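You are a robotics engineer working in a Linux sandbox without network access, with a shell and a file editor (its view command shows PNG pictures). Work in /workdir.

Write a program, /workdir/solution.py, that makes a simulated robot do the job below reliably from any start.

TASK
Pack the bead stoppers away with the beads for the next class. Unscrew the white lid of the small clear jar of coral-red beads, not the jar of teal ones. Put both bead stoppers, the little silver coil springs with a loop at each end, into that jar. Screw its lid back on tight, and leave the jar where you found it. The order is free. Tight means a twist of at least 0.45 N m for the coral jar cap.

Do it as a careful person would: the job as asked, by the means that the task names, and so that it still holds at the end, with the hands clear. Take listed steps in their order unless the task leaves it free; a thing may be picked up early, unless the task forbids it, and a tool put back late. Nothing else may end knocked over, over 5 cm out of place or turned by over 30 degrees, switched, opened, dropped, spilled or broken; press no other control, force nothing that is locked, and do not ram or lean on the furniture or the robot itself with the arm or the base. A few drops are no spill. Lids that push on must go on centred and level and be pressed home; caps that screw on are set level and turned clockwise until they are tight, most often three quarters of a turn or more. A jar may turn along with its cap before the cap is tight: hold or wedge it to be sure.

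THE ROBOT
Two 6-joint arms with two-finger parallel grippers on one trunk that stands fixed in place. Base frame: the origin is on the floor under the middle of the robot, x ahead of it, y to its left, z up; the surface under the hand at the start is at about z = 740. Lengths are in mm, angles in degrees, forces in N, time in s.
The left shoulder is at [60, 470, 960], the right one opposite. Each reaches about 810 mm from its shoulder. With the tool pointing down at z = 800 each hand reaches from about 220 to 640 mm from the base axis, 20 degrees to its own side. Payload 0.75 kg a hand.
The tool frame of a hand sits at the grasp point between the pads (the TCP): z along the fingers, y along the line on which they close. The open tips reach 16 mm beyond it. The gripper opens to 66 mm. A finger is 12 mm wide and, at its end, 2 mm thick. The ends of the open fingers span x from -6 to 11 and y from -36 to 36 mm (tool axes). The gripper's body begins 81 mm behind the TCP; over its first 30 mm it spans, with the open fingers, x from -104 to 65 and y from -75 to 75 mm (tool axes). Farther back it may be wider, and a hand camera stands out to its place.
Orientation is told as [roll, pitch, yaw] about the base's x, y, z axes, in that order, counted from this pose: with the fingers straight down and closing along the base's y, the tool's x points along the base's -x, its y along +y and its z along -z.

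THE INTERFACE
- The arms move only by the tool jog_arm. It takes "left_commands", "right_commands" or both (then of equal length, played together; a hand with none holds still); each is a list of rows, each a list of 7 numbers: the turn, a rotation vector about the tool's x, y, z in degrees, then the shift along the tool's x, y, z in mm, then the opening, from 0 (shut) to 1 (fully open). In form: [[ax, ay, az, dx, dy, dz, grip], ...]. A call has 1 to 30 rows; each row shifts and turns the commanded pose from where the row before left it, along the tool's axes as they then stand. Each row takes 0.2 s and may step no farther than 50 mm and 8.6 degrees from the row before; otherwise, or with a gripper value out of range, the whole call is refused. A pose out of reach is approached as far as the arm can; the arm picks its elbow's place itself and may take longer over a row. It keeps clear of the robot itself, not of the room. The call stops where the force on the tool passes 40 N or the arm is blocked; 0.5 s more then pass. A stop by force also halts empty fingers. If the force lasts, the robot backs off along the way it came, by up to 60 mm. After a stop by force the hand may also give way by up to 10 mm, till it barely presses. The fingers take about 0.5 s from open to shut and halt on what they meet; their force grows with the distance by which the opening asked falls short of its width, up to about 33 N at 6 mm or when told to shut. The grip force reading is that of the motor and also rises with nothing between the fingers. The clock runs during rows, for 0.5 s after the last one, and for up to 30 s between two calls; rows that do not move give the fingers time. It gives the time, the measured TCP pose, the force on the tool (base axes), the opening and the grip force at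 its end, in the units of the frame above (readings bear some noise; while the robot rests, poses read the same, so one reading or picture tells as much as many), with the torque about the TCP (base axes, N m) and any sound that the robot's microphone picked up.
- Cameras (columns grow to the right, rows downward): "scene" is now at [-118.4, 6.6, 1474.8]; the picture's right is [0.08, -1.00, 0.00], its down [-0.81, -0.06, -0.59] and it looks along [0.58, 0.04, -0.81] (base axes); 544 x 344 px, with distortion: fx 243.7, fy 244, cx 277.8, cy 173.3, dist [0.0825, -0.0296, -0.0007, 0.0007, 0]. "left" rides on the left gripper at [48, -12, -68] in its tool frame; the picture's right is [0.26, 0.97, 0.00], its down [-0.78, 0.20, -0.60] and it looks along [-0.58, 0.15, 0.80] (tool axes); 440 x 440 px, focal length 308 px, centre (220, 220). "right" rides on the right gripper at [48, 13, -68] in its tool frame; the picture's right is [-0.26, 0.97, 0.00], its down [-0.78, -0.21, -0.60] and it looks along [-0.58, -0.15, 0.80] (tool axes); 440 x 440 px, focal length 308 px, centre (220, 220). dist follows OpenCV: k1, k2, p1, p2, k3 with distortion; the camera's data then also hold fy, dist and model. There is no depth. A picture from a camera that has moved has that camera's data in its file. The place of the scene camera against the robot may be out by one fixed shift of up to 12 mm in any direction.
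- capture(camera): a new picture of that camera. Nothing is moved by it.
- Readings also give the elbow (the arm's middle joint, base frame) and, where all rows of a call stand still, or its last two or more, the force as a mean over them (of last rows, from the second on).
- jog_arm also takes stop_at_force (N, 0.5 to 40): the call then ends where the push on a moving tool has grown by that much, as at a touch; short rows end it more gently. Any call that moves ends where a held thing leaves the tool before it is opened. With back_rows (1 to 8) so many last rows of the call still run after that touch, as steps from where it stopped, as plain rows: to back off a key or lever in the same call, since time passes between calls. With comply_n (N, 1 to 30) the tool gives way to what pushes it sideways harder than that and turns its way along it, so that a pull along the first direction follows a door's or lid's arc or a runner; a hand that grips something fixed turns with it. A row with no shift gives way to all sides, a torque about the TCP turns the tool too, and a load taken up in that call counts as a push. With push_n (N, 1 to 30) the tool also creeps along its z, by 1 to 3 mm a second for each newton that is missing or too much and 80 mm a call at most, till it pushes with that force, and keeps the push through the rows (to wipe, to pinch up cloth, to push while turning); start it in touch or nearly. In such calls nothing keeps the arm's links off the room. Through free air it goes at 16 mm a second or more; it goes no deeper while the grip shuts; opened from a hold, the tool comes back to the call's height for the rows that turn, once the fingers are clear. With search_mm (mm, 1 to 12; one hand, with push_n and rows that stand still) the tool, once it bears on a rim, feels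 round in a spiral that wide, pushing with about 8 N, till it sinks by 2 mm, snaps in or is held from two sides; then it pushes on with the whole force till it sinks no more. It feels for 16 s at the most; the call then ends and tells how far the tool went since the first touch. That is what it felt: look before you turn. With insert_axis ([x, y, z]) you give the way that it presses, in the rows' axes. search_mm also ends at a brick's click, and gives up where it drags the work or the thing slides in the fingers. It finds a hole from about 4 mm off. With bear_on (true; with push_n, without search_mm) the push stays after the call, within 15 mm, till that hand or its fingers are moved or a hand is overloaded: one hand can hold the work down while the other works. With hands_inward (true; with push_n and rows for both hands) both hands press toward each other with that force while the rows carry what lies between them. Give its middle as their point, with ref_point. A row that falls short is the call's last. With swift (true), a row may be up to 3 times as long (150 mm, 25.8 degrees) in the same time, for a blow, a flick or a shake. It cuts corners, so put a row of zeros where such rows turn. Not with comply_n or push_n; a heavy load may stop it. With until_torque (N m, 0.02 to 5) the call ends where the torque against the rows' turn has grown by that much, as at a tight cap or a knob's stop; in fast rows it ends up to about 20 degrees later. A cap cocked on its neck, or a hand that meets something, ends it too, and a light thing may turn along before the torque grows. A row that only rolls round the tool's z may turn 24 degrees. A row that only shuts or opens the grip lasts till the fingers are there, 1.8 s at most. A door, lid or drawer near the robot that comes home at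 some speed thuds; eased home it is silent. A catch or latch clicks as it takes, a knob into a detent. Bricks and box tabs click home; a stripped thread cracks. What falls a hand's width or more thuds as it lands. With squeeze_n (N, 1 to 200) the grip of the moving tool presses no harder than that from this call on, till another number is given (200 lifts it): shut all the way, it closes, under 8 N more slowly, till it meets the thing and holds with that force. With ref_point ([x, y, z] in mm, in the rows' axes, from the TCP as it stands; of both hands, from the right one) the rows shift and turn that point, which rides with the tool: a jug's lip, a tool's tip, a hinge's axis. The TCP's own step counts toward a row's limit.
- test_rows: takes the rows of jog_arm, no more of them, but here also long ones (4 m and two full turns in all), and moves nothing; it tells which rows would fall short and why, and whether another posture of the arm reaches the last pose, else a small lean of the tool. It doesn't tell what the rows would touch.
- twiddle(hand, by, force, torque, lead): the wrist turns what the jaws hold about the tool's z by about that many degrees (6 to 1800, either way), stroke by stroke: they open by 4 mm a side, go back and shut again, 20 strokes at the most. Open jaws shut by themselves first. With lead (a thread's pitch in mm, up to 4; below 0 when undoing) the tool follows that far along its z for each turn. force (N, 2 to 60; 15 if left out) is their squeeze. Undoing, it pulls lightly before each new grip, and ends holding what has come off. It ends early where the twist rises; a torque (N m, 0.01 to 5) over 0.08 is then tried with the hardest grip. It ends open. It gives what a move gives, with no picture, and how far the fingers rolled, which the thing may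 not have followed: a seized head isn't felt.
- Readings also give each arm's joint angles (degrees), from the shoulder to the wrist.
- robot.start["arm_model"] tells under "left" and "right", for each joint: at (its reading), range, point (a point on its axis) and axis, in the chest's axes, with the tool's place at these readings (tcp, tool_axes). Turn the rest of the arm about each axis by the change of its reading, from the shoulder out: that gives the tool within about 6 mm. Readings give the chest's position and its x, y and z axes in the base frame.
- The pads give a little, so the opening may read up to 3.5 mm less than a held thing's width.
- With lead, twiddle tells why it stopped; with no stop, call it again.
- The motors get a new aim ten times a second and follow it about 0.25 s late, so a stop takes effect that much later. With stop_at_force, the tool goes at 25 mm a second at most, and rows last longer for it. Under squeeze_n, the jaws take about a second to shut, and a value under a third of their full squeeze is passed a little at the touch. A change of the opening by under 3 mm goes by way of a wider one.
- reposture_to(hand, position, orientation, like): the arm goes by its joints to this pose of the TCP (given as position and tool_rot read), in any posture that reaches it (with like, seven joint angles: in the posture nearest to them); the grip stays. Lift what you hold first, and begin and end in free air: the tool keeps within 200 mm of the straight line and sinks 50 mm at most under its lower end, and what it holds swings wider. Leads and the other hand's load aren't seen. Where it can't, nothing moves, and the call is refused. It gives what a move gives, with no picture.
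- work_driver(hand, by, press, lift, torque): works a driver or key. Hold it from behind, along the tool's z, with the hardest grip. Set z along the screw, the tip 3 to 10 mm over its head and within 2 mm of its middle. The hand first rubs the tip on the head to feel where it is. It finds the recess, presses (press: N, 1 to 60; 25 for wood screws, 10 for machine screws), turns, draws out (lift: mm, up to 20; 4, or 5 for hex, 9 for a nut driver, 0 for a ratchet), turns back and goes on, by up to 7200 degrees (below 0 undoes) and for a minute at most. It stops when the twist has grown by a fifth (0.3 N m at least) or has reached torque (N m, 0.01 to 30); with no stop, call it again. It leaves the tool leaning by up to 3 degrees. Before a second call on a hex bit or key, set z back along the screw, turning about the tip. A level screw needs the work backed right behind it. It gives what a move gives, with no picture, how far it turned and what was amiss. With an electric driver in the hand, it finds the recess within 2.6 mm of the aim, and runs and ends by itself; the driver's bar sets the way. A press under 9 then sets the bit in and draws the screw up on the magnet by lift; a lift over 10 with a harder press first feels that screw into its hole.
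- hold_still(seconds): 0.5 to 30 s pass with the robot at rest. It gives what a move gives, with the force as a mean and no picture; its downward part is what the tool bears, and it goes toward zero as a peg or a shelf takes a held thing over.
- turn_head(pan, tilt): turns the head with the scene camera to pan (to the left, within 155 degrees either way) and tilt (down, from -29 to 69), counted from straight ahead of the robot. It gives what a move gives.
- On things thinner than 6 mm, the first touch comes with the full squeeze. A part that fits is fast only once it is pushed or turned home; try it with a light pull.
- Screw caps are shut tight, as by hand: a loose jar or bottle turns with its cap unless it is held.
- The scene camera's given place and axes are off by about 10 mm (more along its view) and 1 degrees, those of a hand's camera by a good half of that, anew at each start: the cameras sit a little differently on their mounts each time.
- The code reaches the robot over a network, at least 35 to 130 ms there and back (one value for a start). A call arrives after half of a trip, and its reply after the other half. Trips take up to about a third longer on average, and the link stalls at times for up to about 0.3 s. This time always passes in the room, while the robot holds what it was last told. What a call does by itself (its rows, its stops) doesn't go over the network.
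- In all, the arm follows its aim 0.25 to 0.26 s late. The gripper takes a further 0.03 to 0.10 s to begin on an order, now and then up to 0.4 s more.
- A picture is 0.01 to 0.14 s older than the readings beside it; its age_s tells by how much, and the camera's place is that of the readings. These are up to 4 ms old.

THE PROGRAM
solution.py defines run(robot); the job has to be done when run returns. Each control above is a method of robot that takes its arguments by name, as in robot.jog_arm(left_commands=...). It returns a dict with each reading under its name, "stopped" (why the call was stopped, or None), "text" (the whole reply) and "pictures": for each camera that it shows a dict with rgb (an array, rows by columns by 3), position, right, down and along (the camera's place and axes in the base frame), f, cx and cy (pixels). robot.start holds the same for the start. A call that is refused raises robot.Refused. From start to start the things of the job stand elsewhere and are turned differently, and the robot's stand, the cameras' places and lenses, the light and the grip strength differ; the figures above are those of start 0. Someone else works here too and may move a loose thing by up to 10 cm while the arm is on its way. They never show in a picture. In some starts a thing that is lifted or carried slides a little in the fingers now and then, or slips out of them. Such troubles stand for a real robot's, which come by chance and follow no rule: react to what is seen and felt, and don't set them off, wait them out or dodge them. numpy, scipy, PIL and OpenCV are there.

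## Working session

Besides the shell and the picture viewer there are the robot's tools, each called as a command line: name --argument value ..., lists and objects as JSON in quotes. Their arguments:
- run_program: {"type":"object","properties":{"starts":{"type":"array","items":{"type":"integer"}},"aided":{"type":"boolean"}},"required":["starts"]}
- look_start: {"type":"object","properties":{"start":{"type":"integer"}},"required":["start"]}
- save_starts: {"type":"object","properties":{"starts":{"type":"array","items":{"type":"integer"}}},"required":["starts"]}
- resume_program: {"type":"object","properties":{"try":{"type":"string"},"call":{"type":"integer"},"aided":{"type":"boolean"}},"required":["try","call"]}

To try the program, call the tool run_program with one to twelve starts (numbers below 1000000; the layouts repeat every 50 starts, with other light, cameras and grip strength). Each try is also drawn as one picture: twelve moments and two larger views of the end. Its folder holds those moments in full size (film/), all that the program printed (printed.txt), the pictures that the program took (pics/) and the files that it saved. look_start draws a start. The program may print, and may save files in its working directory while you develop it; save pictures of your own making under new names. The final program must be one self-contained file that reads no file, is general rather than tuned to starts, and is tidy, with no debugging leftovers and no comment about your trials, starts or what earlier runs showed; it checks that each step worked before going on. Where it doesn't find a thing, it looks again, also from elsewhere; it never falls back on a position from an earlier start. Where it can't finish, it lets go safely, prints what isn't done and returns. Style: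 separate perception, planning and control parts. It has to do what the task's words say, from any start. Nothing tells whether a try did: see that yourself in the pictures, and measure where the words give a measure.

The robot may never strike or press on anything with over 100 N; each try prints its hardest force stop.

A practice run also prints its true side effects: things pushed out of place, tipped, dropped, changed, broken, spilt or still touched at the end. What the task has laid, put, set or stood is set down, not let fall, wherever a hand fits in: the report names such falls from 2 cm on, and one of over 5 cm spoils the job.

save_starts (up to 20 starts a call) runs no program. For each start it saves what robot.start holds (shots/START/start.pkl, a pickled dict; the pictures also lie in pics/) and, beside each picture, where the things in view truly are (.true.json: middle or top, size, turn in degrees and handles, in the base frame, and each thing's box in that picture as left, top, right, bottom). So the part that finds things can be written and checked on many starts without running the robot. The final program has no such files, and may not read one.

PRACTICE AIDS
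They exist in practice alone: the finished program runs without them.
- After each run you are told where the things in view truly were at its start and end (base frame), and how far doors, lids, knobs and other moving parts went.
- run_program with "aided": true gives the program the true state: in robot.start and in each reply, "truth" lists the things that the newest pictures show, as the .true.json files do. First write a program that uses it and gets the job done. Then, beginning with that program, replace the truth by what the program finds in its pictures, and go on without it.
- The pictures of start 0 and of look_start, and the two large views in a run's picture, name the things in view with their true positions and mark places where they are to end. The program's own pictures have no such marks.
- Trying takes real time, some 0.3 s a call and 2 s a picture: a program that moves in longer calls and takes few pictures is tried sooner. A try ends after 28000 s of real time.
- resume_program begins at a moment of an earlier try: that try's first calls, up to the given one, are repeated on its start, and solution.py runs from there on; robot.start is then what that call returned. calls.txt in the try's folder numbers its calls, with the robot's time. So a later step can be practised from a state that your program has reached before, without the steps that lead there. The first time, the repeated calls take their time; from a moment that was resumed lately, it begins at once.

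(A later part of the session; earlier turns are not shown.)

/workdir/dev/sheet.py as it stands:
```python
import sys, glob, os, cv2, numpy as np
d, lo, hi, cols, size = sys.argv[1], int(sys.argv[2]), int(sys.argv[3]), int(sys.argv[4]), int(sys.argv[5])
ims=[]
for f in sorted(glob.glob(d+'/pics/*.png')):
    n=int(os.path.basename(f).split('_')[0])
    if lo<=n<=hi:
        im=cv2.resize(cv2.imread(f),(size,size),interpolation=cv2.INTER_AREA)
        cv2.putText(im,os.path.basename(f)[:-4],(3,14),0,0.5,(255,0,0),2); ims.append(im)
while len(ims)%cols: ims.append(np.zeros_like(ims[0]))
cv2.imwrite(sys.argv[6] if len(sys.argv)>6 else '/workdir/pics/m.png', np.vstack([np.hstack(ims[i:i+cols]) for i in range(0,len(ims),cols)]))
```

run_program --starts '[261,262,263,265,266,267,268,269,271,272,273,274]'

```text
start 261: the program ran to its end; ended at 317 s after 188 calls; force stops 0; side effects: none; picture: runs/073_start261/film.png
truly, at the start (base frame, mm): coral bead jar middle [400.0, -150.0, 836.0], turned -90.0 degrees; spring bead stopper middle [275.0, 61.0, 745.0], turned -76.0 degrees; spring bead stopper middle [439.0, 105.0, 745.0], turned -30.0 degrees; coral jar cap middle [400.0, -150.0, 869.0], turned -90.0 degrees; acrylic block middle [400.0, -150.0, 770.0], turned -90.0 degrees; silver band ring middle [550.0, 50.0, 742.0], turned -90.0 degrees; oval resin pendant middle [580.0, -170.0, 742.0], turned -90.0 degrees; silver signet ring middle [550.0, 10.0, 744.0], turned -90.0 degrees; round resin pendant middle [580.0, -110.0, 742.0], turned -90.0 degrees; repair dish middle [590.0, 160.0, 752.0], turned -90.0 degrees
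truly, at the end (base frame, mm): coral bead jar middle [398.0, -151.0, 836.0], turned -89.0 degrees; spring bead stopper middle [395.0, -155.0, 834.0], turned -70.0 degrees; spring bead stopper middle [404.0, -150.0, 838.0], turned -54.0 degrees; coral jar cap middle [398.0, -151.0, 869.0], turned -9.0 degrees; acrylic block middle [400.0, -150.0, 770.0], turned -90.0 degrees; silver signet ring middle [550.0, 10.0, 744.0], turned -90.0 degrees; oval resin pendant middle [580.0, -170.0, 742.0], turned -90.0 degrees; round resin pendant middle [580.0, -110.0, 742.0], turned -90.0 degrees; tool drawer middle [454.0, 92.0, 637.0], slid to 0.0 (shut 0.0, open 340.0); silver bangle middle [620.0, 30.0, 743.0], turned -90.0 degrees; repair dish middle [590.0, 160.0, 752.0], turned -90.0 degrees; hand mirror middle [635.0, -315.0, 746.0], turned 0.0 degrees; packing drawer middle [454.0, -437.0, 637.0], slid to 0.0 (shut 0.0, open 340.0); bead dish middle [565.0, 310.0, 757.0], turned -90.0 degrees
truly, parts that move: bead scale tare button slides from 0 (shut) to 2 (open) mm: -0 at the start, -0 to -0 on the way, -0 at the end; packing drawer slides from 0 (shut) to 340 (open) mm: 0 at the start, 0 to 0 on the way, 0 at the end; 10 dollar key slides from 0 (shut) to 2 (open) mm: -0 at the start, -0 to -0 on the way, -0 at the end; tool drawer slides from 0 (shut) to 340 (open) mm: 0 at the start, 0 to 0 on the way, 0 at the end; lamp timer key slides from 0 (shut) to 2 (open) mm: -0 at the start, -0 to -0 on the way, -0 at the end; lamp tray slides from 0 (shut) to 100 (open) mm: 0 at the start, 0 to 0 on the way, 0 at the end; cleaner start key slides from 0 (shut) to 2 (open) mm: -0 at the start, -0 to -0 on the way, -0 at the end; turntable key slides from 0 (shut) to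 2 (open) mm: -0 at the start, -0 to -0 on the way, -0 at the end
Both stoppers are in the jar and its lid is tight.

start 262: the program ran to its end; ended at 289 s after 178 calls; force stops 0; side effects: none; picture: runs/073_start262/film.png
truly, at the start (base frame, mm): coral bead jar middle [400.0, -150.0, 836.0], turned -90.0 degrees; spring bead stopper middle [308.0, 176.0, 745.0], turned 69.0 degrees; spring bead stopper middle [414.0, 117.0, 745.0], turned 151.0 degrees; coral jar cap middle [400.0, -150.0, 869.0], turned -90.0 degrees; acrylic block middle [400.0, -150.0, 770.0], turned -90.0 degrees; silver band ring middle [550.0, 50.0, 742.0], turned -90.0 degrees; silver signet ring middle [550.0, 10.0, 744.0], turned -90.0 degrees; repair dish middle [590.0, 160.0, 752.0], turned -90.0 degrees
truly, at the end (base frame, mm): coral bead jar middle [397.0, -150.0, 836.0], turned -86.0 degrees; spring bead stopper middle [394.0, -158.0, 836.0], turned -25.0 degrees; spring bead stopper middle [393.0, -143.0, 834.0], turned -78.0 degrees; coral jar cap middle [397.0, -150.0, 869.0], turned -17.0 degrees; acrylic block middle [400.0, -150.0, 770.0], turned -90.0 degrees; oval resin pendant middle [580.0, -170.0, 742.0], turned -90.0 degrees; round resin pendant middle [580.0, -110.0, 742.0], turned -90.0 degrees; tool drawer middle [454.0, 92.0, 637.0], slid to 0.0 (shut 0.0, open 340.0); silver bangle middle [620.0, 30.0, 743.0], turned -90.0 degrees; repair dish middle [590.0, 160.0, 752.0], turned -90.0 degrees; hand mirror middle [635.0, -315.0, 746.0], turned 0.0 degrees; bead dish middle [565.0, 310.0, 757.0], turned -90.0 degrees; packing drawer middle [454.0, -437.0, 637.0], slid to 0.0 (shut 0.0, open 340.0)
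truly, parts that move: tool drawer slides from 0 (shut) to 340 (open) mm: 0 at the start, 0 to 0 on the way, 0 at the end; cleaner start key slides from 0 (shut) to 2 (open) mm: -0 at the start, -0 to -0 on the way, -0 at the end; bead scale tare button slides from 0 (shut) to 2 (open) mm: -0 at the start, -0 to -0 on the way, -0 at the end; packing drawer slides from 0 (shut) to 340 (open) mm: 0 at the start, 0 to 0 on the way, 0 at the end; lamp timer key slides from 0 (shut) to 2 (open) mm: -0 at the start, -0 to -0 on the way, -0 at the end; lamp tray slides from 0 (shut) to 100 (open) mm: 0 at the start, 0 to 0 on the way, 0 at the end; turntable plate turns from 0 (shut) to 360 (open) degrees: -0 at the start, -0 to -0 on the way, -0 at the end; turntable key slides from 0 (shut) to 2 (open) mm: -0 at the start, -0 to -0 on the way, -0 at the end
Both stoppers are in the jar and its lid is tight.

start 263: the program ran to its end; ended at 283 s after 170 calls; force stops 0; side effects: none; picture: runs/073_start263/film.png
truly, at the start (base frame, mm): coral bead jar middle [350.0, -100.0, 836.0], turned -90.0 degrees; spring bead stopper middle [301.0, 216.0, 745.0], turned -14.0 degrees; spring bead stopper middle [390.0, 143.0, 745.0], turned 115.0 degrees; coral jar cap middle [350.0, -100.0, 869.0], turned -90.0 degrees; acrylic block middle [350.0, -100.0, 770.0], turned -90.0 degrees; silver band ring middle [500.0, 100.0, 742.0], turned -90.0 degrees; silver signet ring middle [500.0, 60.0, 744.0], turned -90.0 degrees; repair dish middle [540.0, 210.0, 752.0], turned -90.0 degrees; bead dish middle [515.0, 360.0, 757.0], turned -90.0 degrees; silver bangle middle [570.0, 80.0, 743.0], turned -90.0 degrees; round resin pendant middle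 [530.0, -60.0, 742.0], turned -90.0 degrees; oval resin pendant middle [530.0, -120.0, 742.0], turned -90.0 degrees; teal jar cap middle [600.0, 400.0, 809.0], turned -90.0 degrees; cleaner start key middle [664.0, 144.0, 783.0], slid to -0.0 (shut 0.0, open 2.0)
truly, at the end (base frame, mm): coral bead jar middle [352.0, -97.0, 836.0], turned -90.0 degrees; spring bead stopper middle [349.0, -101.0, 834.0], turned -68.0 degrees; spring bead stopper middle [361.0, -90.0, 837.0], turned 115.0 degrees; coral jar cap middle [352.0, -97.0, 869.0], turned -15.0 degrees; acrylic block middle [350.0, -100.0, 770.0], turned -90.0 degrees; silver signet ring middle [500.0, 60.0, 744.0], turned -90.0 degrees; oval resin pendant middle [530.0, -120.0, 742.0], turned -90.0 degrees; round resin pendant middle [530.0, -60.0, 742.0], turned -90.0 degrees; silver bangle middle [570.0, 80.0, 743.0], turned -90.0 degrees; repair dish middle [540.0, 210.0, 752.0], turned -90.0 degrees; hand mirror middle [585.0, -265.0, 746.0], turned 0.0 degrees; bead dish middle [515.0, 360.0, 757.0], turned -90.0 degrees
truly, parts that move: cleaner start key slides from 0 (shut) to 2 (open) mm: -0 at the start, -0 to -0 on the way, -0 at the end; turntable key slides from 0 (shut) to 2 (open) mm: -0 at the start, -0 to -0 on the way, -0 at the end; lamp timer key slides from 0 (shut) to 2 (open) mm: -0 at the start, -0 to -0 on the way, -0 at the end; bead scale tare button slides from 0 (shut) to 2 (open) mm: -0 at the start, -0 to -0 on the way, -0 at the end; 10 dollar key slides from 0 (shut) to 2 (open) mm: -0 at the start, -0 to -0 on the way, -0 at the end; lamp tray slides from 0 (shut) to 100 (open) mm: 0 at the start, 0 to 0 on the way, 0 at the end; turntable plate turns from 0 (shut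) to 360 (open) degrees: -0 at the start, -0 to -0 on the way, -0 at the end; 25 dollar key slides from 0 (shut) to 2 (open) mm: -0 at the start, -0 to -0 on the way, -0 at the end
Both stoppers are in the jar and its lid is tight.

start 265: the program ran to its end; ended at 293 s after 167 calls; force stops 0; side effects: none; picture: runs/073_start265/film.png
truly, at the start (base frame, mm): coral bead jar middle [400.0, -100.0, 836.0], turned -90.0 degrees; spring bead stopper middle [351.0, 234.0, 745.0], turned -6.0 degrees; spring bead stopper middle [421.0, 142.0, 745.0], turned 39.0 degrees; coral jar cap middle [400.0, -100.0, 869.0], turned -90.0 degrees; acrylic block middle [400.0, -100.0, 770.0], turned -90.0 degrees; silver band ring middle [550.0, 100.0, 742.0], turned -90.0 degrees; silver signet ring middle [550.0, 60.0, 744.0], turned -90.0 degrees; repair dish middle [590.0, 210.0, 752.0], turned -90.0 degrees; bead dish middle [565.0, 360.0, 757.0], turned -90.0 degrees; tool drawer middle [454.0, 142.0, 637.0], slid to 0.0 (shut 0.0, open 340.0)
truly, at the end (base frame, mm): coral bead jar middle [398.0, -102.0, 836.0], turned -84.0 degrees; spring bead stopper middle [403.0, -95.0, 837.0], turned -35.0 degrees; spring bead stopper middle [397.0, -107.0, 834.0], turned -58.0 degrees; coral jar cap middle [398.0, -102.0, 869.0], turned -25.0 degrees; acrylic block middle [400.0, -100.0, 770.0], turned -90.0 degrees; silver signet ring middle [550.0, 60.0, 744.0], turned -90.0 degrees; oval resin pendant middle [580.0, -120.0, 742.0], turned -90.0 degrees; round resin pendant middle [580.0, -60.0, 742.0], turned -90.0 degrees; tool drawer middle [454.0, 142.0, 637.0], slid to 0.0 (shut 0.0, open 340.0); silver bangle middle [620.0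, 80.0, 743.0], turned -90.0 degrees; repair dish middle [590.0, 210.0, 752.0], turned -90.0 degrees; hand mirror middle [635.0, -265.0, 746.0], turned 0.0 degrees; bead dish middle [565.0, 360.0, 757.0], turned -90.0 degrees; packing drawer middle [454.0, -387.0, 637.0], slid to 0.0 (shut 0.0, open 340.0)
truly, parts that move: tool drawer slides from 0 (shut) to 340 (open) mm: 0 at the start, 0 to 0 on the way, 0 at the end; bead scale tare button slides from 0 (shut) to 2 (open) mm: -0 at the start, -0 to -0 on the way, -0 at the end; 10 dollar key slides from 0 (shut) to 2 (open) mm: -0 at the start, -0 to -0 on the way, -0 at the end; packing drawer slides from 0 (shut) to 340 (open) mm: 0 at the start, 0 to 0 on the way, 0 at the end; lamp timer key slides from 0 (shut) to 2 (open) mm: -0 at the start, -0 to -0 on the way, -0 at the end; lamp tray slides from 0 (shut) to 100 (open) mm: 0 at the start, 0 to 0 on the way, 0 at the end; cleaner start key slides from 0 (shut) to 2 (open) mm: -0 at the start, -0 to -0 on the way, -0 at the end; 25 dollar key slides from 0 (shut) to 2 (open) mm: -0 at the start, -0 to -0 on the way, -0 at the end
Both stoppers are in the jar and its lid is tight.

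start 266: the program ran to its end; ended at 356 s after 218 calls; force stops 0; side effects: none; picture: runs/073_start266/film.png
truly, at the start (base frame, mm): coral bead jar middle [450.0, -200.0, 836.0], turned -90.0 degrees; spring bead stopper middle [453.0, 12.0, 745.0], turned -72.0 degrees; spring bead stopper middle [504.0, 85.0, 745.0], turned -5.0 degrees; coral jar cap middle [450.0, -200.0, 869.0], turned -90.0 degrees; acrylic block middle [450.0, -200.0, 770.0], turned -90.0 degrees; silver band ring middle [600.0, 0.0, 742.0], turned -90.0 degrees; silver signet ring middle [600.0, -40.0, 744.0], turned -90.0 degrees
truly, at the end (base frame, mm): coral bead jar middle [451.0, -200.0, 836.0], turned -87.0 degrees; spring bead stopper middle [458.0, -195.0, 838.0], turned -57.0 degrees; spring bead stopper middle [449.0, -205.0, 833.0], turned -63.0 degrees; coral jar cap middle [451.0, -200.0, 869.0], turned -25.0 degrees; acrylic block middle [450.0, -200.0, 770.0], turned -90.0 degrees; silver signet ring middle [600.0, -40.0, 744.0], turned -90.0 degrees; oval resin pendant middle [630.0, -220.0, 742.0], turned -90.0 degrees; round resin pendant middle [630.0, -160.0, 742.0], turned -90.0 degrees; silver band ring middle [600.0, 0.0, 742.0], turned -90.0 degrees; tool drawer middle [504.0, 42.0, 637.0], slid to 0.0 (shut 0.0, open 340.0); silver bangle middle [670.0, -20.0, 743.0], turned -90.0 degrees; repair dish middle [640.0, 110.0, 752.0], turned -90.0 degrees; hand mirror middle [685.0, -365.0, 746.0], turned 0.0 degrees; cleaner start key middle [764.0, 44.0, 783.0], slid to -0.0 (shut 0.0, open 2.0); lamp timer key middle [860.0, -210.0, 826.0], slid to -0.0 (shut 0.0, open 2.0); packing drawer middle [504.0, -487.0, 637.0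], slid to 0.0 (shut 0.0, open 340.0)
truly, parts that move: tool drawer slides from 0 (shut) to 340 (open) mm: 0 at the start, 0 to 0 on the way, 0 at the end; cleaner start key slides from 0 (shut) to 2 (open) mm: -0 at the start, -0 to -0 on the way, -0 at the end; packing drawer slides from 0 (shut) to 340 (open) mm: 0 at the start, 0 to 0 on the way, 0 at the end; lamp timer key slides from 0 (shut) to 2 (open) mm: -0 at the start, -0 to -0 on the way, -0 at the end; lamp tray slides from 0 (shut) to 100 (open) mm: 0 at the start, 0 to 0 on the way, 0 at the end; turntable key slides from 0 (shut) to 2 (open) mm: -0 at the start, -0 to -0 on the way, -0 at the end; turntable plate turns from 0 (shut) to 360 (open) degrees: -0 at the start, -0 to -0 on the way, -0 at the end
Both stoppers are in the jar and its lid is tight.

start 267: the program ran to its end; ended at 321 s after 193 calls; force stops 0; side effects: none; picture: runs/073_start267/film.png
truly, at the start (base frame, mm): coral bead jar middle [400.0, -150.0, 836.0], turned -90.0 degrees; spring bead stopper middle [445.0, 188.0, 745.0], turned -15.0 degrees; spring bead stopper middle [464.0, 147.0, 745.0], turned -179.0 degrees; coral jar cap middle [400.0, -150.0, 869.0], turned -90.0 degrees; acrylic block middle [400.0, -150.0, 770.0], turned -90.0 degrees; round resin pendant middle [580.0, -110.0, 742.0], turned -90.0 degrees; oval resin pendant middle [580.0, -170.0, 742.0], turned -90.0 degrees; silver signet ring middle [550.0, 10.0, 744.0], turned -90.0 degrees; silver band ring middle [550.0, 50.0, 742.0], turned -90.0 degrees
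truly, at the end (base frame, mm): coral bead jar middle [400.0, -150.0, 836.0], turned -88.0 degrees; spring bead stopper middle [398.0, -159.0, 834.0], turned -15.0 degrees; spring bead stopper middle [404.0, -140.0, 836.0], turned -102.0 degrees; coral jar cap middle [400.0, -150.0, 869.0], turned -29.0 degrees; acrylic block middle [400.0, -150.0, 770.0], turned -90.0 degrees; silver signet ring middle [550.0, 10.0, 744.0], turned -90.0 degrees; oval resin pendant middle [580.0, -170.0, 742.0], turned -90.0 degrees; round resin pendant middle [580.0, -110.0, 742.0], turned -90.0 degrees; tool drawer middle [454.0, 92.0, 637.0], slid to 0.0 (shut 0.0, open 340.0); silver bangle middle [620.0, 30.0, 743.0], turned -90.0 degrees; repair dish middle [590.0, 160.0, 752.0], turned -90.0 degrees; hand mirror middle [635.0, -315.0, 746.0], turned 0.0 degrees; bead dish middle [565.0, 310.0, 757.0], turned -90.0 degrees; packing drawer middle [454.0, -437.0, 637.0], slid to 0.0 (shut 0.0, open 340.0)
truly, parts that move: turntable key slides from 0 (shut) to 2 (open) mm: -0 at the start, -0 to -0 on the way, -0 at the end; packing drawer slides from 0 (shut) to 340 (open) mm: 0 at the start, 0 to 0 on the way, 0 at the end; tool drawer slides from 0 (shut) to 340 (open) mm: 0 at the start, 0 to 0 on the way, 0 at the end; bead scale tare button slides from 0 (shut) to 2 (open) mm: -0 at the start, -0 to -0 on the way, -0 at the end; lamp timer key slides from 0 (shut) to 2 (open) mm: -0 at the start, -0 to -0 on the way, -0 at the end; lamp tray slides from 0 (shut) to 100 (open) mm: 0 at the start, 0 to 0 on the way, 0 at the end; cleaner start key slides from 0 (shut) to 2 (open) mm: -0 at the start, -0 to -0 on the way, -0 at the end
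Both stoppers are in the jar and its lid is tight.

start 268: the program ran to its end; ended at 299 s after 174 calls; force stops 0; side effects: none; picture: runs/073_start268/film.png
truly, at the start (base frame, mm): coral bead jar middle [450.0, -100.0, 836.0], turned -90.0 degrees; spring bead stopper middle [432.0, 74.0, 745.0], turned -162.0 degrees; spring bead stopper middle [499.0, 181.0, 745.0], turned -104.0 degrees; coral jar cap middle [450.0, -100.0, 869.0], turned -90.0 degrees; acrylic block middle [450.0, -100.0, 770.0], turned -90.0 degrees; silver band ring middle [600.0, 100.0, 742.0], turned -90.0 degrees; silver signet ring middle [600.0, 60.0, 744.0], turned -90.0 degrees; repair dish middle [640.0, 210.0, 752.0], turned -90.0 degrees; oval resin pendant middle [630.0, -120.0, 742.0], turned -90.0 degrees
truly, at the end (base frame, mm): coral bead jar middle [452.0, -97.0, 836.0], turned -83.0 degrees; spring bead stopper middle [459.0, -94.0, 838.0], turned 127.0 degrees; spring bead stopper middle [450.0, -102.0, 834.0], turned -57.0 degrees; coral jar cap middle [452.0, -97.0, 869.0], turned -30.0 degrees; acrylic block middle [450.0, -100.0, 770.0], turned -90.0 degrees; oval resin pendant middle [630.0, -120.0, 742.0], turned -90.0 degrees; round resin pendant middle [630.0, -60.0, 742.0], turned -90.0 degrees; tool drawer middle [504.0, 142.0, 637.0], slid to 0.0 (shut 0.0, open 340.0); silver bangle middle [670.0, 80.0, 743.0], turned -90.0 degrees; repair dish middle [640.0, 210.0, 752.0], turned -90.0 degrees; hand mirror middle [685.0, -265.0, 746.0], turned 0.0 degrees
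truly, parts that move: packing drawer slides from 0 (shut) to 340 (open) mm: 0 at the start, 0 to 0 on the way, 0 at the end; tool drawer slides from 0 (shut) to 340 (open) mm: 0 at the start, 0 to 0 on the way, 0 at the end; bead scale tare button slides from 0 (shut) to 2 (open) mm: -0 at the start, -0 to -0 on the way, -0 at the end; 10 dollar key slides from 0 (shut) to 2 (open) mm: -0 at the start, -0 to -0 on the way, -0 at the end; 25 dollar key slides from 0 (shut) to 2 (open) mm: -0 at the start, -0 to -0 on the way, -0 at the end; lamp timer key slides from 0 (shut) to 2 (open) mm: -0 at the start, -0 to -0 on the way, -0 at the end; lamp tray slides from 0 (shut) to 100 (open) mm: 0 at the start, 0 to 0 on the way, 0 at the end; cleaner start key slides from 0 (shut) to 2 (open) mm: -0 at the start, -0 to -0 on the way, -0 at the end
Both stoppers are in the jar and its lid is tight.

start 269: the program ran to its end; ended at 348 s after 208 calls; force stops 0; side effects: none; picture: runs/073_start269/film.png
truly, at the start (base frame, mm): coral bead jar middle [350.0, -150.0, 836.0], turned -90.0 degrees; spring bead stopper middle [248.0, 125.0, 745.0], turned 0.0 degrees; spring bead stopper middle [438.0, 37.0, 745.0], turned -74.0 degrees; coral jar cap middle [350.0, -150.0, 869.0], turned -90.0 degrees; acrylic block middle [350.0, -150.0, 770.0], turned -90.0 degrees; silver band ring middle [500.0, 50.0, 742.0], turned -90.0 degrees; silver signet ring middle [500.0, 10.0, 744.0], turned -90.0 degrees; oval resin pendant middle [530.0, -170.0, 742.0], turned -90.0 degrees; repair dish middle [540.0, 160.0, 752.0], turned -90.0 degrees; round resin pendant middle [530.0, -110.0, 742.0], turned -90.0 degrees; silver bangle middle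 [570.0, 30.0, 743.0], turned -90.0 degrees
truly, at the end (base frame, mm): coral bead jar middle [351.0, -150.0, 836.0], turned -91.0 degrees; spring bead stopper middle [341.0, -151.0, 839.0], turned -79.0 degrees; spring bead stopper middle [352.0, -153.0, 834.0], turned -69.0 degrees; coral jar cap middle [351.0, -150.0, 869.0], turned -31.0 degrees; acrylic block middle [350.0, -150.0, 770.0], turned -90.0 degrees; oval resin pendant middle [530.0, -170.0, 742.0], turned -90.0 degrees; round resin pendant middle [530.0, -110.0, 742.0], turned -90.0 degrees; silver bangle middle [570.0, 30.0, 743.0], turned -90.0 degrees; repair dish middle [540.0, 160.0, 752.0], turned -90.0 degrees; hand mirror middle [585.0, -315.0, 746.0], turned 0.0 degrees; bead dish middle [515.0, 310.0, 757.0], turned -90.0 degrees
truly, parts that move: bead scale tare button slides from 0 (shut) to 2 (open) mm: -0 at the start, -0 to -0 on the way, -0 at the end; cleaner start key slides from 0 (shut) to 2 (open) mm: -0 at the start, -0 to -0 on the way, -0 at the end; lamp timer key slides from 0 (shut) to 2 (open) mm: -0 at the start, -0 to -0 on the way, -0 at the end; lamp tray slides from 0 (shut) to 100 (open) mm: 0 at the start, 0 to 0 on the way, 0 at the end; turntable key slides from 0 (shut) to 2 (open) mm: -0 at the start, -0 to -0 on the way, -0 at the end; 25 dollar key slides from 0 (shut) to 2 (open) mm: -0 at the start, -0 to -0 on the way, -0 at the end; 50 dollar key slides from 0 (shut) to 2 (open) mm: -0 at the start, -0 to -0 on the way, -0 at the end; turntable plate turns from 0 (shut) to 360 (open) degrees: -0 at the start, -0 to -0 on the way, -0 at the end
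Both stoppers are in the jar and its lid is tight.

start 271: the program ran to its end; ended at 289 s after 167 calls; force stops 0; side effects: none; picture: runs/073_start271/film.png
truly, at the start (base frame, mm): coral bead jar middle [400.0, -100.0, 836.0], turned -90.0 degrees; spring bead stopper middle [385.0, 136.0, 745.0], turned -152.0 degrees; spring bead stopper middle [427.0, 201.0, 745.0], turned -99.0 degrees; coral jar cap middle [400.0, -100.0, 869.0], turned -90.0 degrees; acrylic block middle [400.0, -100.0, 770.0], turned -90.0 degrees; oval resin pendant middle [580.0, -120.0, 742.0], turned -90.0 degrees; round resin pendant middle [580.0, -60.0, 742.0], turned -90.0 degrees; silver band ring middle [550.0, 100.0, 742.0], turned -90.0 degrees; silver signet ring middle [550.0, 60.0, 744.0], turned -90.0 degrees
truly, at the end (base frame, mm): coral bead jar middle [399.0, -99.0, 836.0], turned -84.0 degrees; spring bead stopper middle [406.0, -92.0, 836.0], turned 134.0 degrees; spring bead stopper middle [397.0, -104.0, 835.0], turned -63.0 degrees; coral jar cap middle [399.0, -99.0, 869.0], turned -29.0 degrees; acrylic block middle [400.0, -100.0, 770.0], turned -90.0 degrees; oval resin pendant middle [580.0, -120.0, 742.0], turned -90.0 degrees; round resin pendant middle [580.0, -60.0, 742.0], turned -90.0 degrees; tool drawer middle [454.0, 142.0, 637.0], slid to 0.0 (shut 0.0, open 340.0); silver bangle middle [620.0, 80.0, 743.0], turned -90.0 degrees; repair dish middle [590.0, 210.0, 752.0], turned -90.0 degrees; hand mirror middle [635.0, -265.0, 746.0], turned 0.0 degrees; packing drawer middle [454.0, -387.0, 637.0], slid to 0.0 (shut 0.0, open 340.0); bead dish middle [565.0, 360.0, 757.0], turned -90.0 degrees
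truly, parts that move: packing drawer slides from 0 (shut) to 340 (open) mm: 0 at the start, 0 to 0 on the way, 0 at the end; tool drawer slides from 0 (shut) to 340 (open) mm: 0 at the start, 0 to 0 on the way, 0 at the end; bead scale tare button slides from 0 (shut) to 2 (open) mm: -0 at the start, -0 to -0 on the way, -0 at the end; 10 dollar key slides from 0 (shut) to 2 (open) mm: -0 at the start, -0 to -0 on the way, -0 at the end; lamp timer key slides from 0 (shut) to 2 (open) mm: -0 at the start, -0 to -0 on the way, -0 at the end; lamp tray slides from 0 (shut) to 100 (open) mm: 0 at the start, 0 to 0 on the way, 0 at the end; turntable key slides from 0 (shut) to 2 (open) mm: -0 at the start, -0 to -0 on the way, -0 at the end; cleaner start key slides from 0 (shut) to 2 (open) mm: -0 at the start, -0 to -0 on the way, -0 at the end
Both stoppers are in the jar and its lid is tight.

start 272: the program ran to its end; ended at 294 s after 170 calls; force stops 0; side effects: none; picture: runs/073_start272/film.png
truly, at the start (base frame, mm): coral bead jar middle [400.0, -150.0, 836.0], turned -90.0 degrees; spring bead stopper middle [307.0, 143.0, 745.0], turned -41.0 degrees; spring bead stopper middle [426.0, 81.0, 745.0], turned 135.0 degrees; coral jar cap middle [400.0, -150.0, 869.0], turned -90.0 degrees; acrylic block middle [400.0, -150.0, 770.0], turned -90.0 degrees; round resin pendant middle [580.0, -110.0, 742.0], turned -90.0 degrees; oval resin pendant middle [580.0, -170.0, 742.0], turned -90.0 degrees; silver band ring middle [550.0, 50.0, 742.0], turned -90.0 degrees; silver signet ring middle [550.0, 10.0, 744.0], turned -90.0 degrees; repair dish middle [590.0, 160.0, 752.0], turned -90.0 degrees
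truly, at the end (base frame, mm): coral bead jar middle [401.0, -149.0, 836.0], turned -90.0 degrees; spring bead stopper middle [390.0, -157.0, 835.0], turned -73.0 degrees; spring bead stopper middle [400.0, -153.0, 833.0], turned 99.0 degrees; coral jar cap middle [401.0, -149.0, 869.0], turned -31.0 degrees; acrylic block middle [400.0, -150.0, 770.0], turned -90.0 degrees; oval resin pendant middle [580.0, -170.0, 742.0], turned -90.0 degrees; round resin pendant middle [580.0, -110.0, 742.0], turned -90.0 degrees; tool drawer middle [454.0, 92.0, 637.0], slid to 0.0 (shut 0.0, open 340.0); silver bangle middle [620.0, 30.0, 743.0], turned -90.0 degrees; repair dish middle [590.0, 160.0, 752.0], turned -90.0 degrees; hand mirror middle [635.0, -315.0, 746.0], turned 0.0 degrees; bead dish middle [565.0, 310.0, 757.0], turned -90.0 degrees; packing drawer middle [454.0, -437.0, 637.0], slid to 0.0 (shut 0.0, open 340.0)
truly, parts that move: packing drawer slides from 0 (shut) to 340 (open) mm: 0 at the start, 0 to 0 on the way, 0 at the end; turntable key slides from 0 (shut) to 2 (open) mm: -0 at the start, -0 to -0 on the way, -0 at the end; tool drawer slides from 0 (shut) to 340 (open) mm: 0 at the start, 0 to 0 on the way, 0 at the end; lamp timer key slides from 0 (shut) to 2 (open) mm: -0 at the start, -0 to -0 on the way, -0 at the end; bead scale tare button slides from 0 (shut) to 2 (open) mm: -0 at the start, -0 to -0 on the way, -0 at the end; lamp tray slides from 0 (shut) to 100 (open) mm: 0 at the start, 0 to 0 on the way, 0 at the end; cleaner start key slides from 0 (shut) to 2 (open) mm: -0 at the start, -0 to -0 on the way, -0 at the end; turntable plate turns from 0 (shut) to 360 (open) degrees: -0 at the start, -0 to -0 on the way, -0 at the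 end
Both stoppers are in the jar and its lid is tight.

start 273: the program ran to its end; ended at 415 s after 250 calls; force stops 0; side effects: none; picture: runs/073_start273/film.png
truly, at the start (base frame, mm): coral bead jar middle [400.0, -150.0, 836.0], turned -90.0 degrees; spring bead stopper middle [361.0, 126.0, 745.0], turned 63.0 degrees; spring bead stopper middle [418.0, 74.0, 745.0], turned -116.0 degrees; coral jar cap middle [400.0, -150.0, 869.0], turned -90.0 degrees; acrylic block middle [400.0, -150.0, 770.0], turned -90.0 degrees; oval resin pendant middle [580.0, -170.0, 742.0], turned -90.0 degrees; round resin pendant middle [580.0, -110.0, 742.0], turned -90.0 degrees; silver band ring middle [550.0, 50.0, 742.0], turned -90.0 degrees; silver signet ring middle [550.0, 10.0, 744.0], turned -90.0 degrees
truly, at the end (base frame, mm): coral bead jar middle [402.0, -149.0, 836.0], turned -89.0 degrees; spring bead stopper middle [409.0, -157.0, 846.0], turned -22.0 degrees; spring bead stopper middle [391.0, -154.0, 837.0], turned 72.0 degrees; coral jar cap middle [402.0, -149.0, 869.0], turned -35.0 degrees; acrylic block middle [400.0, -150.0, 770.0], turned -90.0 degrees; oval resin pendant middle [580.0, -170.0, 742.0], turned -90.0 degrees; round resin pendant middle [580.0, -110.0, 742.0], turned -90.0 degrees; tool drawer middle [454.0, 92.0, 637.0], slid to 0.0 (shut 0.0, open 340.0); silver bangle middle [620.0, 30.0, 743.0], turned -90.0 degrees; repair dish middle [590.0, 160.0, 752.0], turned -90.0 degrees; hand mirror middle [635.0, -315.0, 746.0], turned 0.0 degrees; packing drawer middle [454.0, -437.0, 637.0], slid to 0.0 (shut 0.0, open 340.0); bead dish middle [565.0, 310.0, 757.0], turned -90.0 degrees
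truly, parts that move: bead scale tare button slides from 0 (shut) to 2 (open) mm: -0 at the start, -0 to -0 on the way, -0 at the end; packing drawer slides from 0 (shut) to 340 (open) mm: 0 at the start, 0 to 0 on the way, 0 at the end; tool drawer slides from 0 (shut) to 340 (open) mm: 0 at the start, 0 to 0 on the way, 0 at the end; lamp timer key slides from 0 (shut) to 2 (open) mm: -0 at the start, -0 to -0 on the way, -0 at the end; lamp tray slides from 0 (shut) to 100 (open) mm: 0 at the start, 0 to 0 on the way, 0 at the end; cleaner start key slides from 0 (shut) to 2 (open) mm: -0 at the start, -0 to -0 on the way, -0 at the end; turntable key slides from 0 (shut) to 2 (open) mm: -0 at the start, -0 to -0 on the way, -0 at the end; 10 dollar key slides from 0 (shut) to 2 (open) mm: -0 at the start, -0 to -0 on the way, -0 at the end
Both stoppers are in the jar and its lid is tight.

start 274: the program ran to its end; ended at 302 s after 185 calls; force stops 0; side effects: none; picture: runs/073_start274/film.png
truly, at the start (base frame, mm): coral bead jar middle [350.0, -200.0, 836.0], turned -90.0 degrees; spring bead stopper middle [350.0, 87.0, 745.0], turned 55.0 degrees; spring bead stopper middle [387.0, 14.0, 745.0], turned -6.0 degrees; coral jar cap middle [350.0, -200.0, 869.0], turned -90.0 degrees; acrylic block middle [350.0, -200.0, 770.0], turned -90.0 degrees; silver band ring middle [500.0, 0.0, 742.0], turned -90.0 degrees; silver signet ring middle [500.0, -40.0, 744.0], turned -90.0 degrees; repair dish middle [540.0, 110.0, 752.0], turned -90.0 degrees; oval resin pendant middle [530.0, -220.0, 742.0], turned -90.0 degrees; round resin pendant middle [530.0, -160.0, 742.0], turned -90.0 degrees; silver bangle middle [570.0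, -20.0, 743.0], turned -90.0 degrees; bead dish middle [515.0, 260.0, 757.0], turned -90.0 degrees
truly, at the end (base frame, mm): coral bead jar middle [348.0, -200.0, 836.0], turned -92.0 degrees; spring bead stopper middle [353.0, -201.0, 835.0], turned 113.0 degrees; spring bead stopper middle [338.0, -208.0, 833.0], turned -62.0 degrees; coral jar cap middle [348.0, -200.0, 869.0], turned -25.0 degrees; acrylic block middle [350.0, -200.0, 770.0], turned -90.0 degrees; oval resin pendant middle [530.0, -220.0, 742.0], turned -90.0 degrees; round resin pendant middle [530.0, -160.0, 742.0], turned -90.0 degrees; silver bangle middle [570.0, -20.0, 743.0], turned -90.0 degrees; repair dish middle [540.0, 110.0, 752.0], turned -90.0 degrees; hand mirror middle [585.0, -365.0, 746.0], turned 0.0 degrees; bead dish middle [515.0, 260.0, 757.0], turned -90.0 degrees
truly, parts that move: bead scale tare button slides from 0 (shut) to 2 (open) mm: -0 at the start, -0 to -0 on the way, -0 at the end; cleaner start key slides from 0 (shut) to 2 (open) mm: -0 at the start, -0 to -0 on the way, -0 at the end; lamp timer key slides from 0 (shut) to 2 (open) mm: -0 at the start, -0 to -0 on the way, -0 at the end; lamp tray slides from 0 (shut) to 100 (open) mm: 0 at the start, 0 to 0 on the way, 0 at the end; turntable plate turns from 0 (shut) to 360 (open) degrees: -0 at the start, -0 to -0 on the way, -0 at the end; turntable key slides from 0 (shut) to 2 (open) mm: -0 at the start, -0 to -0 on the way, -0 at the end; cleaner lid turns from 0 (shut) to 100 (open) degrees: -0 at the start, -0 to -0 on the way, -0 at the end
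Both stoppers are in the jar and its lid is tight.
```

```bash
cd /workdir && for d in runs/073_start*; do echo -n "$(basename $d):$(grep -c reposture_to $d/calls.txt) "; done; python3 dev/sheet.py runs/073_start273 60 260 10 170 pics/a.png && python3 dev/sheet.py runs/073_start266 60 200 10 170 pics/b.png && python3 dev/sheet.py runs/073_start269 60 200 10 170 pics/c.png
```

```text
073_start261:4 073_start262:4 073_start263:4 073_start265:4 073_start266:4 073_start267:4 073_start268:4 073_start269:4 073_start271:4 073_start272:4 073_start273:8 073_start274:4 
```

View /workdir/pics/a.png

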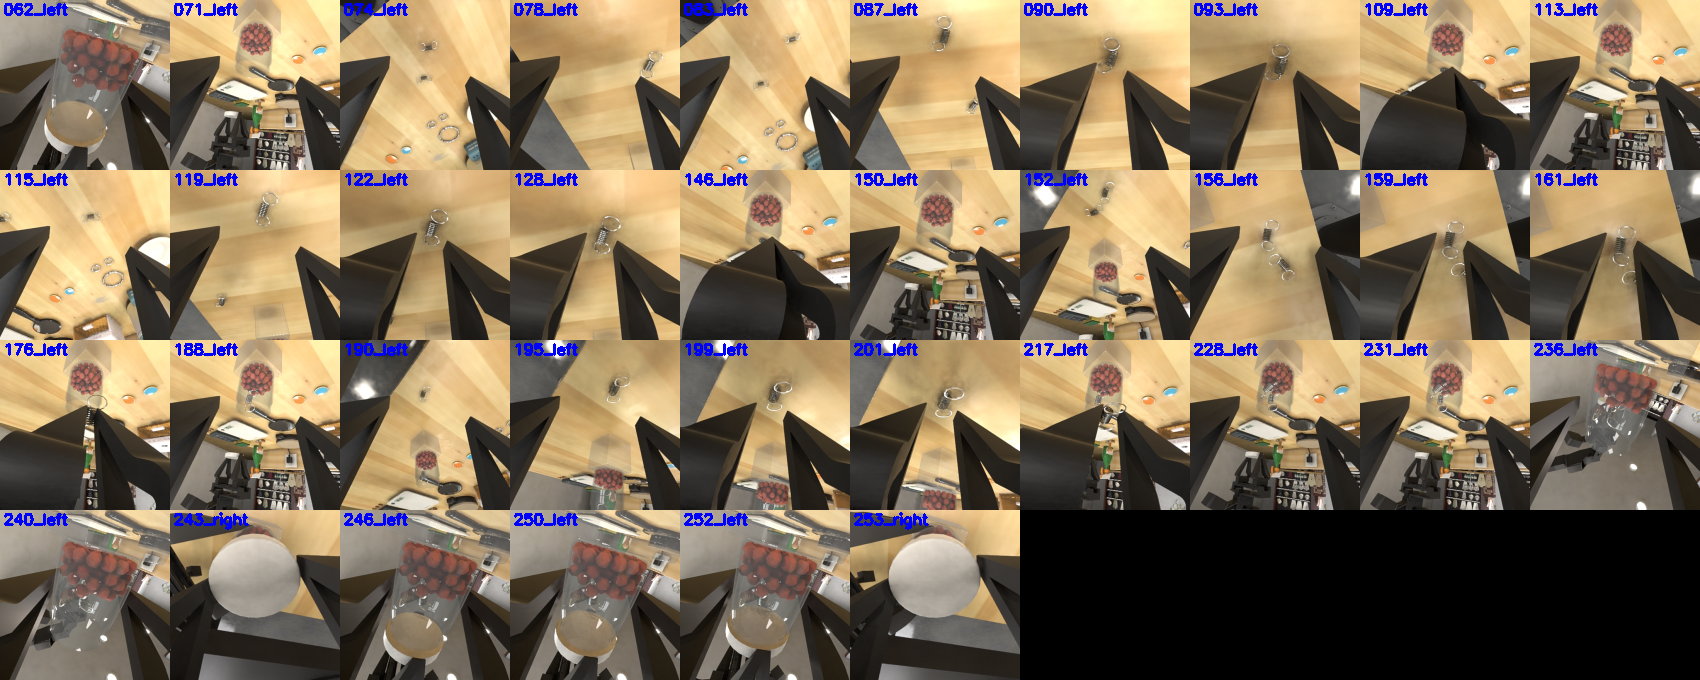

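View /workdir/pics/b.png

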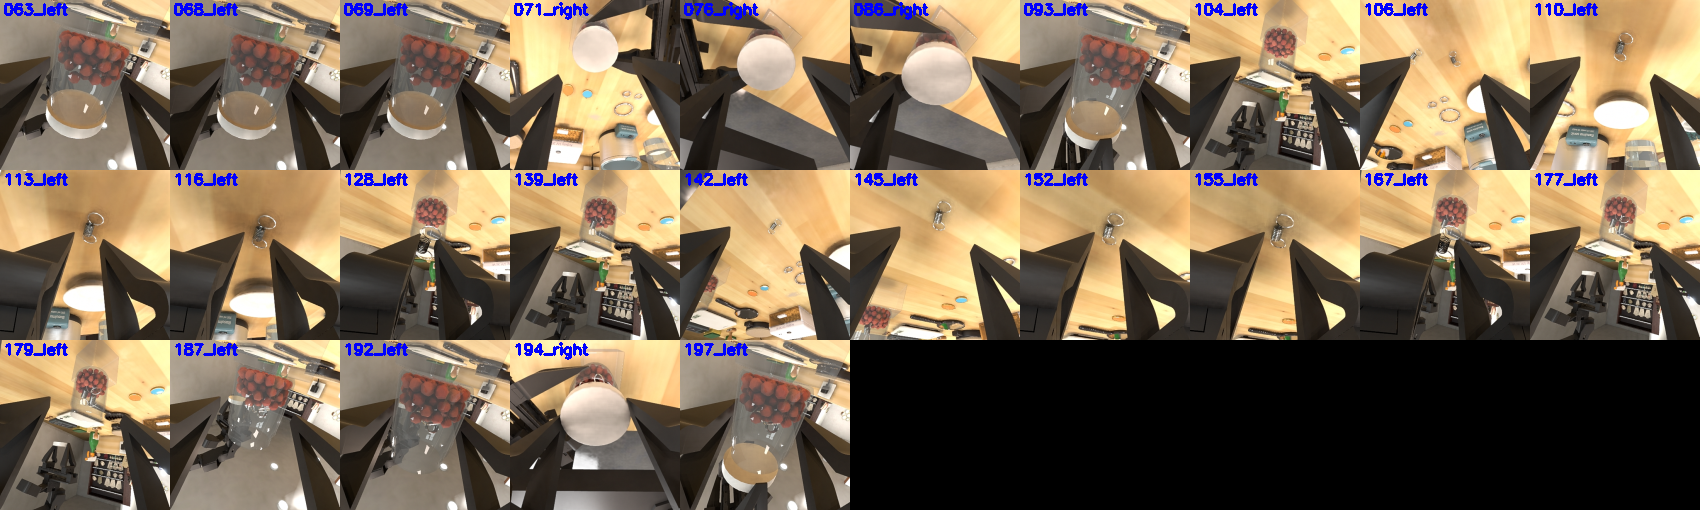

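View /workdir/pics/c.png

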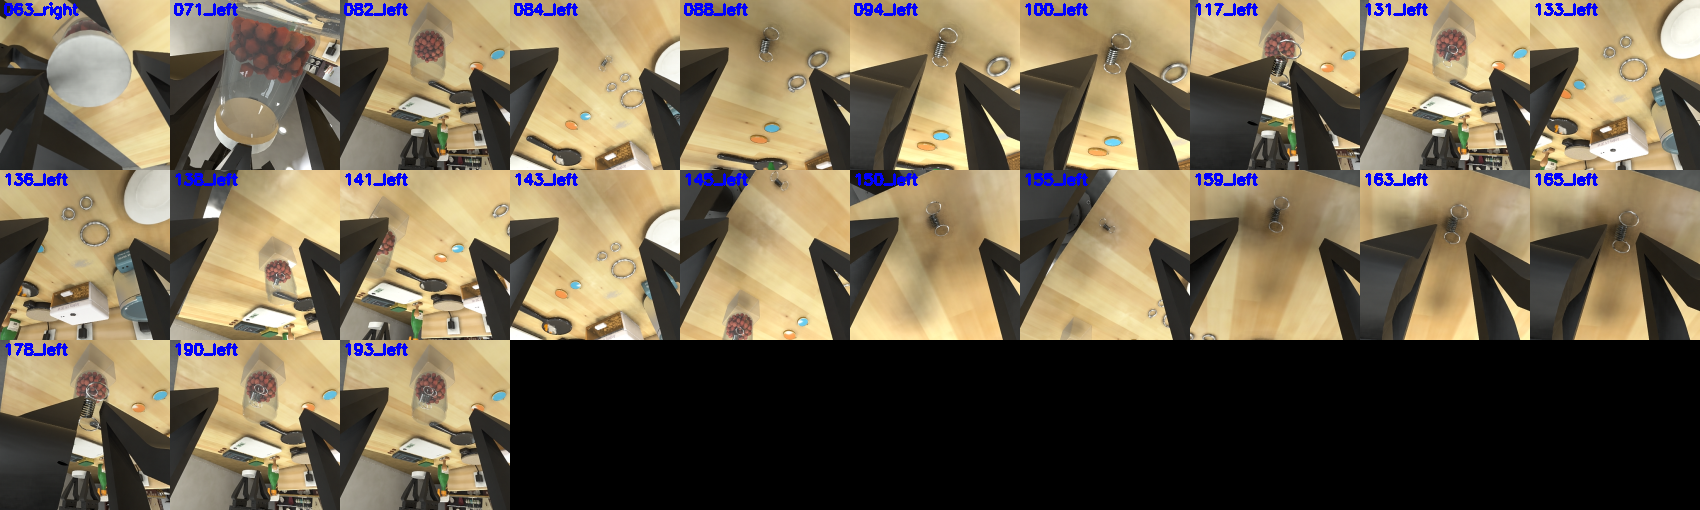

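```bash
cd /workdir && awk '/## DROP 4/,/## OUTCOME drop 4/' runs/068_start48/trace.txt | grep -v -E "settle|try_for|centre_in|^[0-9]+ note  op" | cut -c1-170 | head -40; echo; awk '/## DROP 1/,/## OUTCOME drop 1/' runs/068_start31/trace.txt | grep -v -E "settle|try_for|centre_in|^[0-9]+ note  op" | cut -c1-170 | head -24; echo; awk '/## DROP 4/,/## OUTCOME drop 4/' runs/072_start0/trace.txt | grep -v -E "settle|try_for|centre_in|^[0-9]+ note  op" | cut -c1-200 | head -20; cat runs/072_start0/printed.txt; sed -n 1,75p src/10_head.py
```

```text
## DROP 4 [362.1 -81.6 927.8]
314 note st[364.3 -96.7 744.6] h71 r242 s0.128 op 66.0/66.0 v36  
   track st[355.7 -94.2 746.2] h251 r242 s0.142 [  9.2 -11.5  68.5] v37
   track st[354.6 -89.1 749.2] h253 r242 s0.153 [10.4 -2.6 30.4] v38
   track st[354.3 -89.8 748.5] h253 r242 s0.152 [ 9.7 -1.4 24.3] v39
336 come_down  op 25.6/66.0 v39  
   ## left opening 9.5 -> 1.8 at 339.3 pos [356.6, -89.3, 754.5]
339 pinch st[354.3 -89.8 748.5] h253 r242 s0.152 op 1.8/66.0 v39  
349 pick  op 66.0/66.0 v39  ead jar[401, -151, 836]y-90t0 jar cap[401, -151, 869]y-90t0 stopper[360, -109, 744]y-108t133 stopper[493, 127, 745]y20t0
    reposture left 349.1 -> 350.0 moved [-0.  -0.  -0.   0.   0.1 -0.1]
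353 note st[ 371.1 -107.9  744.6] h75 r242 s0.091 op 66.0/66.0 v40  
353 rake [ 371.1 -107.9  744.6] op 66.0/66.0 v40  
358 note st[ 370.  -107.7  744.6] h71 r242 s0.104 op 66.0/66.0 v41  
358 rake [ 370.  -107.7  744.6] op 66.0/66.0 v41  
363 note st[ 370.5 -106.7  744.6] h75 r242 s0.109 op 66.0/66.0 v42  
363 rake [ 370.5 -106.7  744.6] op 66.0/66.0 v42  
407 fetch  op 66.0/66.0 v51  
427 note st[ 361.5 -114.4  744.6] h252 r242 s0.102 op 66.0/66.0 v52  
427 rake [ 361.5 -114.4  744.6] op 66.0/66.0 v52  
431 note st[ 361.9 -114.4  744.6] h252 r242 s0.093 op 66.0/66.0 v53  
431 rake [ 361.9 -114.4  744.6] op 66.0/66.0 v53  
435 note st[ 362.3 -114.7  744.6] h248 r242 s0.093 op 66.0/66.0 v54  
435 rake [ 362.3 -114.7  744.6] op 66.0/66.0 v54  
439 note st[ 361.9 -114.9  744.6] h252 r242 s0.104 op 66.0/66.0 v55  
439 rake [ 361.9 -114.9  744.6] op 66.0/66.0 v55  
471 fetch  op 66.0/66.0 v61  
471 pass_over False op 66.0/66.0 v61  
## OUTCOME drop 4 ([-47, 52, -92], -108, 133) LOST views 36+26 jar moved 0

## DROP 1 [442.9 -38.6 818.5]
193 note st[ 499.5 -102.6  744.6] h120 r15 s0.127 op 65.9/66.1 v26  
193 rake [ 499.5 -102.6  744.6] op 65.9/66.1 v26  
198 note st[ 497.9 -102.9  744.6] h120 r15 s0.162 op 65.9/66.1 v27  
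198 rake [ 497.9 -102.9  744.6] op 65.9/66.1 v27  
203 note st[ 498.1 -104.   744.6] h120 r15 s0.148 op 65.9/66.1 v28  
203 rake [ 498.1 -104.   744.6] op 65.9/66.1 v28  
208 note st[ 497.9 -103.4  744.6] h120 r15 s0.165 op 65.9/66.1 v29  
208 rake [ 497.9 -103.4  744.6] op 65.9/66.1 v29  
249 fetch  op 65.9/66.1 v37  
274 note st[ 494.1 -102.2  744.6] h300 r105 s0.120 op 65.9/66.1 v40  
274 rake [ 494.1 -102.2  744.6] op 65.9/66.1 v40  
284 note st[496.9 -99.9 744.6] h120 r15 s0.150 op 65.9/66.1 v42  
284 rake [496.9 -99.9 744.6] op 65.9/66.1 v42  
293 note st[498.  -96.7 744.6] h124 r15 s0.070 op 65.9/66.1 v44  
293 rake [498.  -96.7 744.6] op 65.9/66.1 v44  
298 note st[497.  -97.3 744.6] h319 r195 s0.086 op 65.9/66.1 v45  
298 rake [497.  -97.3 744.6] op 65.9/66.1 v45  
307 fetch  op 65.9/66.1 v47  
307 pass_over False op 65.9/66.1 v47  
## OUTCOME drop 1 ([42, 48, -91], 121, 0) LOST views 26+22 jar moved 0

## DROP 4 [ 307.9 -102.7  937.5]
389 fetch  op 66.1/66.0 v45  
438 fetch  op 66.1/66.0 v52  
438 pass_over False op 66.1/66.0 v52  
## OUTCOME drop 4 [] LOST views 36+17 jar moved 9
drop 0 ([-29, 81, -91], 122, 0) left views 20+4 jar moved 0
drop 1 ([-67, 129, -88], 152, 90) left views 24+4 jar moved 0
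drop 2 ([2, 125, -91], -36, 0) left views 28+4 jar moved 0
drop 3 ([-27, 56, -91], -61, 0) left views 32+4 jar moved 0
drop 4 [] LOST views 36+17 jar moved 9
drop 5 ([-30, 60, -91], -62, 0) left views 57+4 jar moved 0
drop 6 ([-60, 147, -92], 130, 133) left views 61+6 jar moved 0
Not done: the lid is untouched; 2 of 2 stoppers were not seen to go into the jar.
"""Put the two bead stoppers into the jar of coral beads and screw its lid back on.

The left hand holds the jar from the side while the right hand turns the lid from above. The right hand keeps the lid
while the left one fetches the stoppers. A stopper that the left hand can't get at is passed over by the right one, with
the jar closed meanwhile. The parts: geometry, perception, planning, control, the job. Lengths are in mm, angles in
degrees, torques in N m.
"""
import contextlib
import functools
import itertools

import cv2
import numpy as np
from scipy.ndimage import map_coordinates
from scipy.optimize import least_squares
from scipy.spatial.transform import Rotation

# The things of the job
TABLE_Z = 740.0
LID_RADIUS, LID_HEIGHT, LID_BEVEL = 28.5, 11.4, 0.6
JAR_RADIUS, JAR_HEIGHT, MOUTH_RADIUS = 28.0, 72.0, 22.5
RIM_OVER_LID = 2.5                      # heights on the jar count from the middle of the closed lid
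BEADS_RADIUS, BEADS_UNDER_LID = 24.5, 53.0
BLOCK_SIZE = 60.0                       # the cube on which the jar stands
LID_Z = TABLE_Z + BLOCK_SIZE + JAR_HEIGHT - RIM_OVER_LID
COIL_LENGTH, COIL_RADIUS = 12.5, 4.6
LOOP_MIDDLE, LOOP_RADII = np.array([12.15, 3.0, -2.35]), (5.45, 7.6)    # from the coil's middle, x along its axis

# The gripper, in its tool frame
FULL_OPENING = 66.0
TIP_Z = 16.0
TIP_NEAR_X, TIP_FAR_X, TIP_THICKNESS = 7.5, -2.25, 2.25
NEAR_SLOPE, FAR_SLOPE, OUTER_SLOPE, INNER_SLOPE = 0.214, 0.342, 0.407, 0.091
PAD_X = (TIP_NEAR_X + TIP_FAR_X) / 2
BODY_BOXES = (((-32, 25), (-75, 75), (-105, -75)), ((-110, -25), (-24, 24), (-140, -90)),       # rail, boom
              ((-35, 35), (-28, 28), (-200, -100)), ((20, 65), (-28, 28), (-95, -58)))          # motor, camera
BASE_FRONT_X, BASE_TOP_Z = 170.0, 828.0         # the plate that carries the arms

UP = np.array([0.0, 0.0, 1.0])
FINGERS_DOWN = np.diag([-1.0, 1.0, -1.0])


class Failure(Exception):
    """A step of the job could not be done."""


# ---------------------------------------------------------------------------------------------------------------------
# Geometry
# ---------------------------------------------------------------------------------------------------------------------

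def unit(v):
    return v / np.linalg.norm(v, axis=-1, keepdims=True)


def turn(rotation_vector):
    return Rotation.from_rotvec(rotation_vector, degrees=True).as_matrix()


def turn_vector(matrix):
    return Rotation.from_matrix(matrix).as_rotvec(degrees=True)


def attitude(roll, pitch, yaw):
    return Rotation.from_euler("xyz", [roll, pitch, yaw], degrees=True).as_matrix() @ FINGERS_DOWN


def attitude_angles(matrix):
    return Rotation.from_matrix(matrix @ FINGERS_DOWN).as_euler("xyz", degrees=True)


def angle_between(a, b):
    return np.degrees(np.arctan2(np.linalg.norm(np.cross(a, b)), np.dot(a, b)))


def turn_onto(a, b):
```

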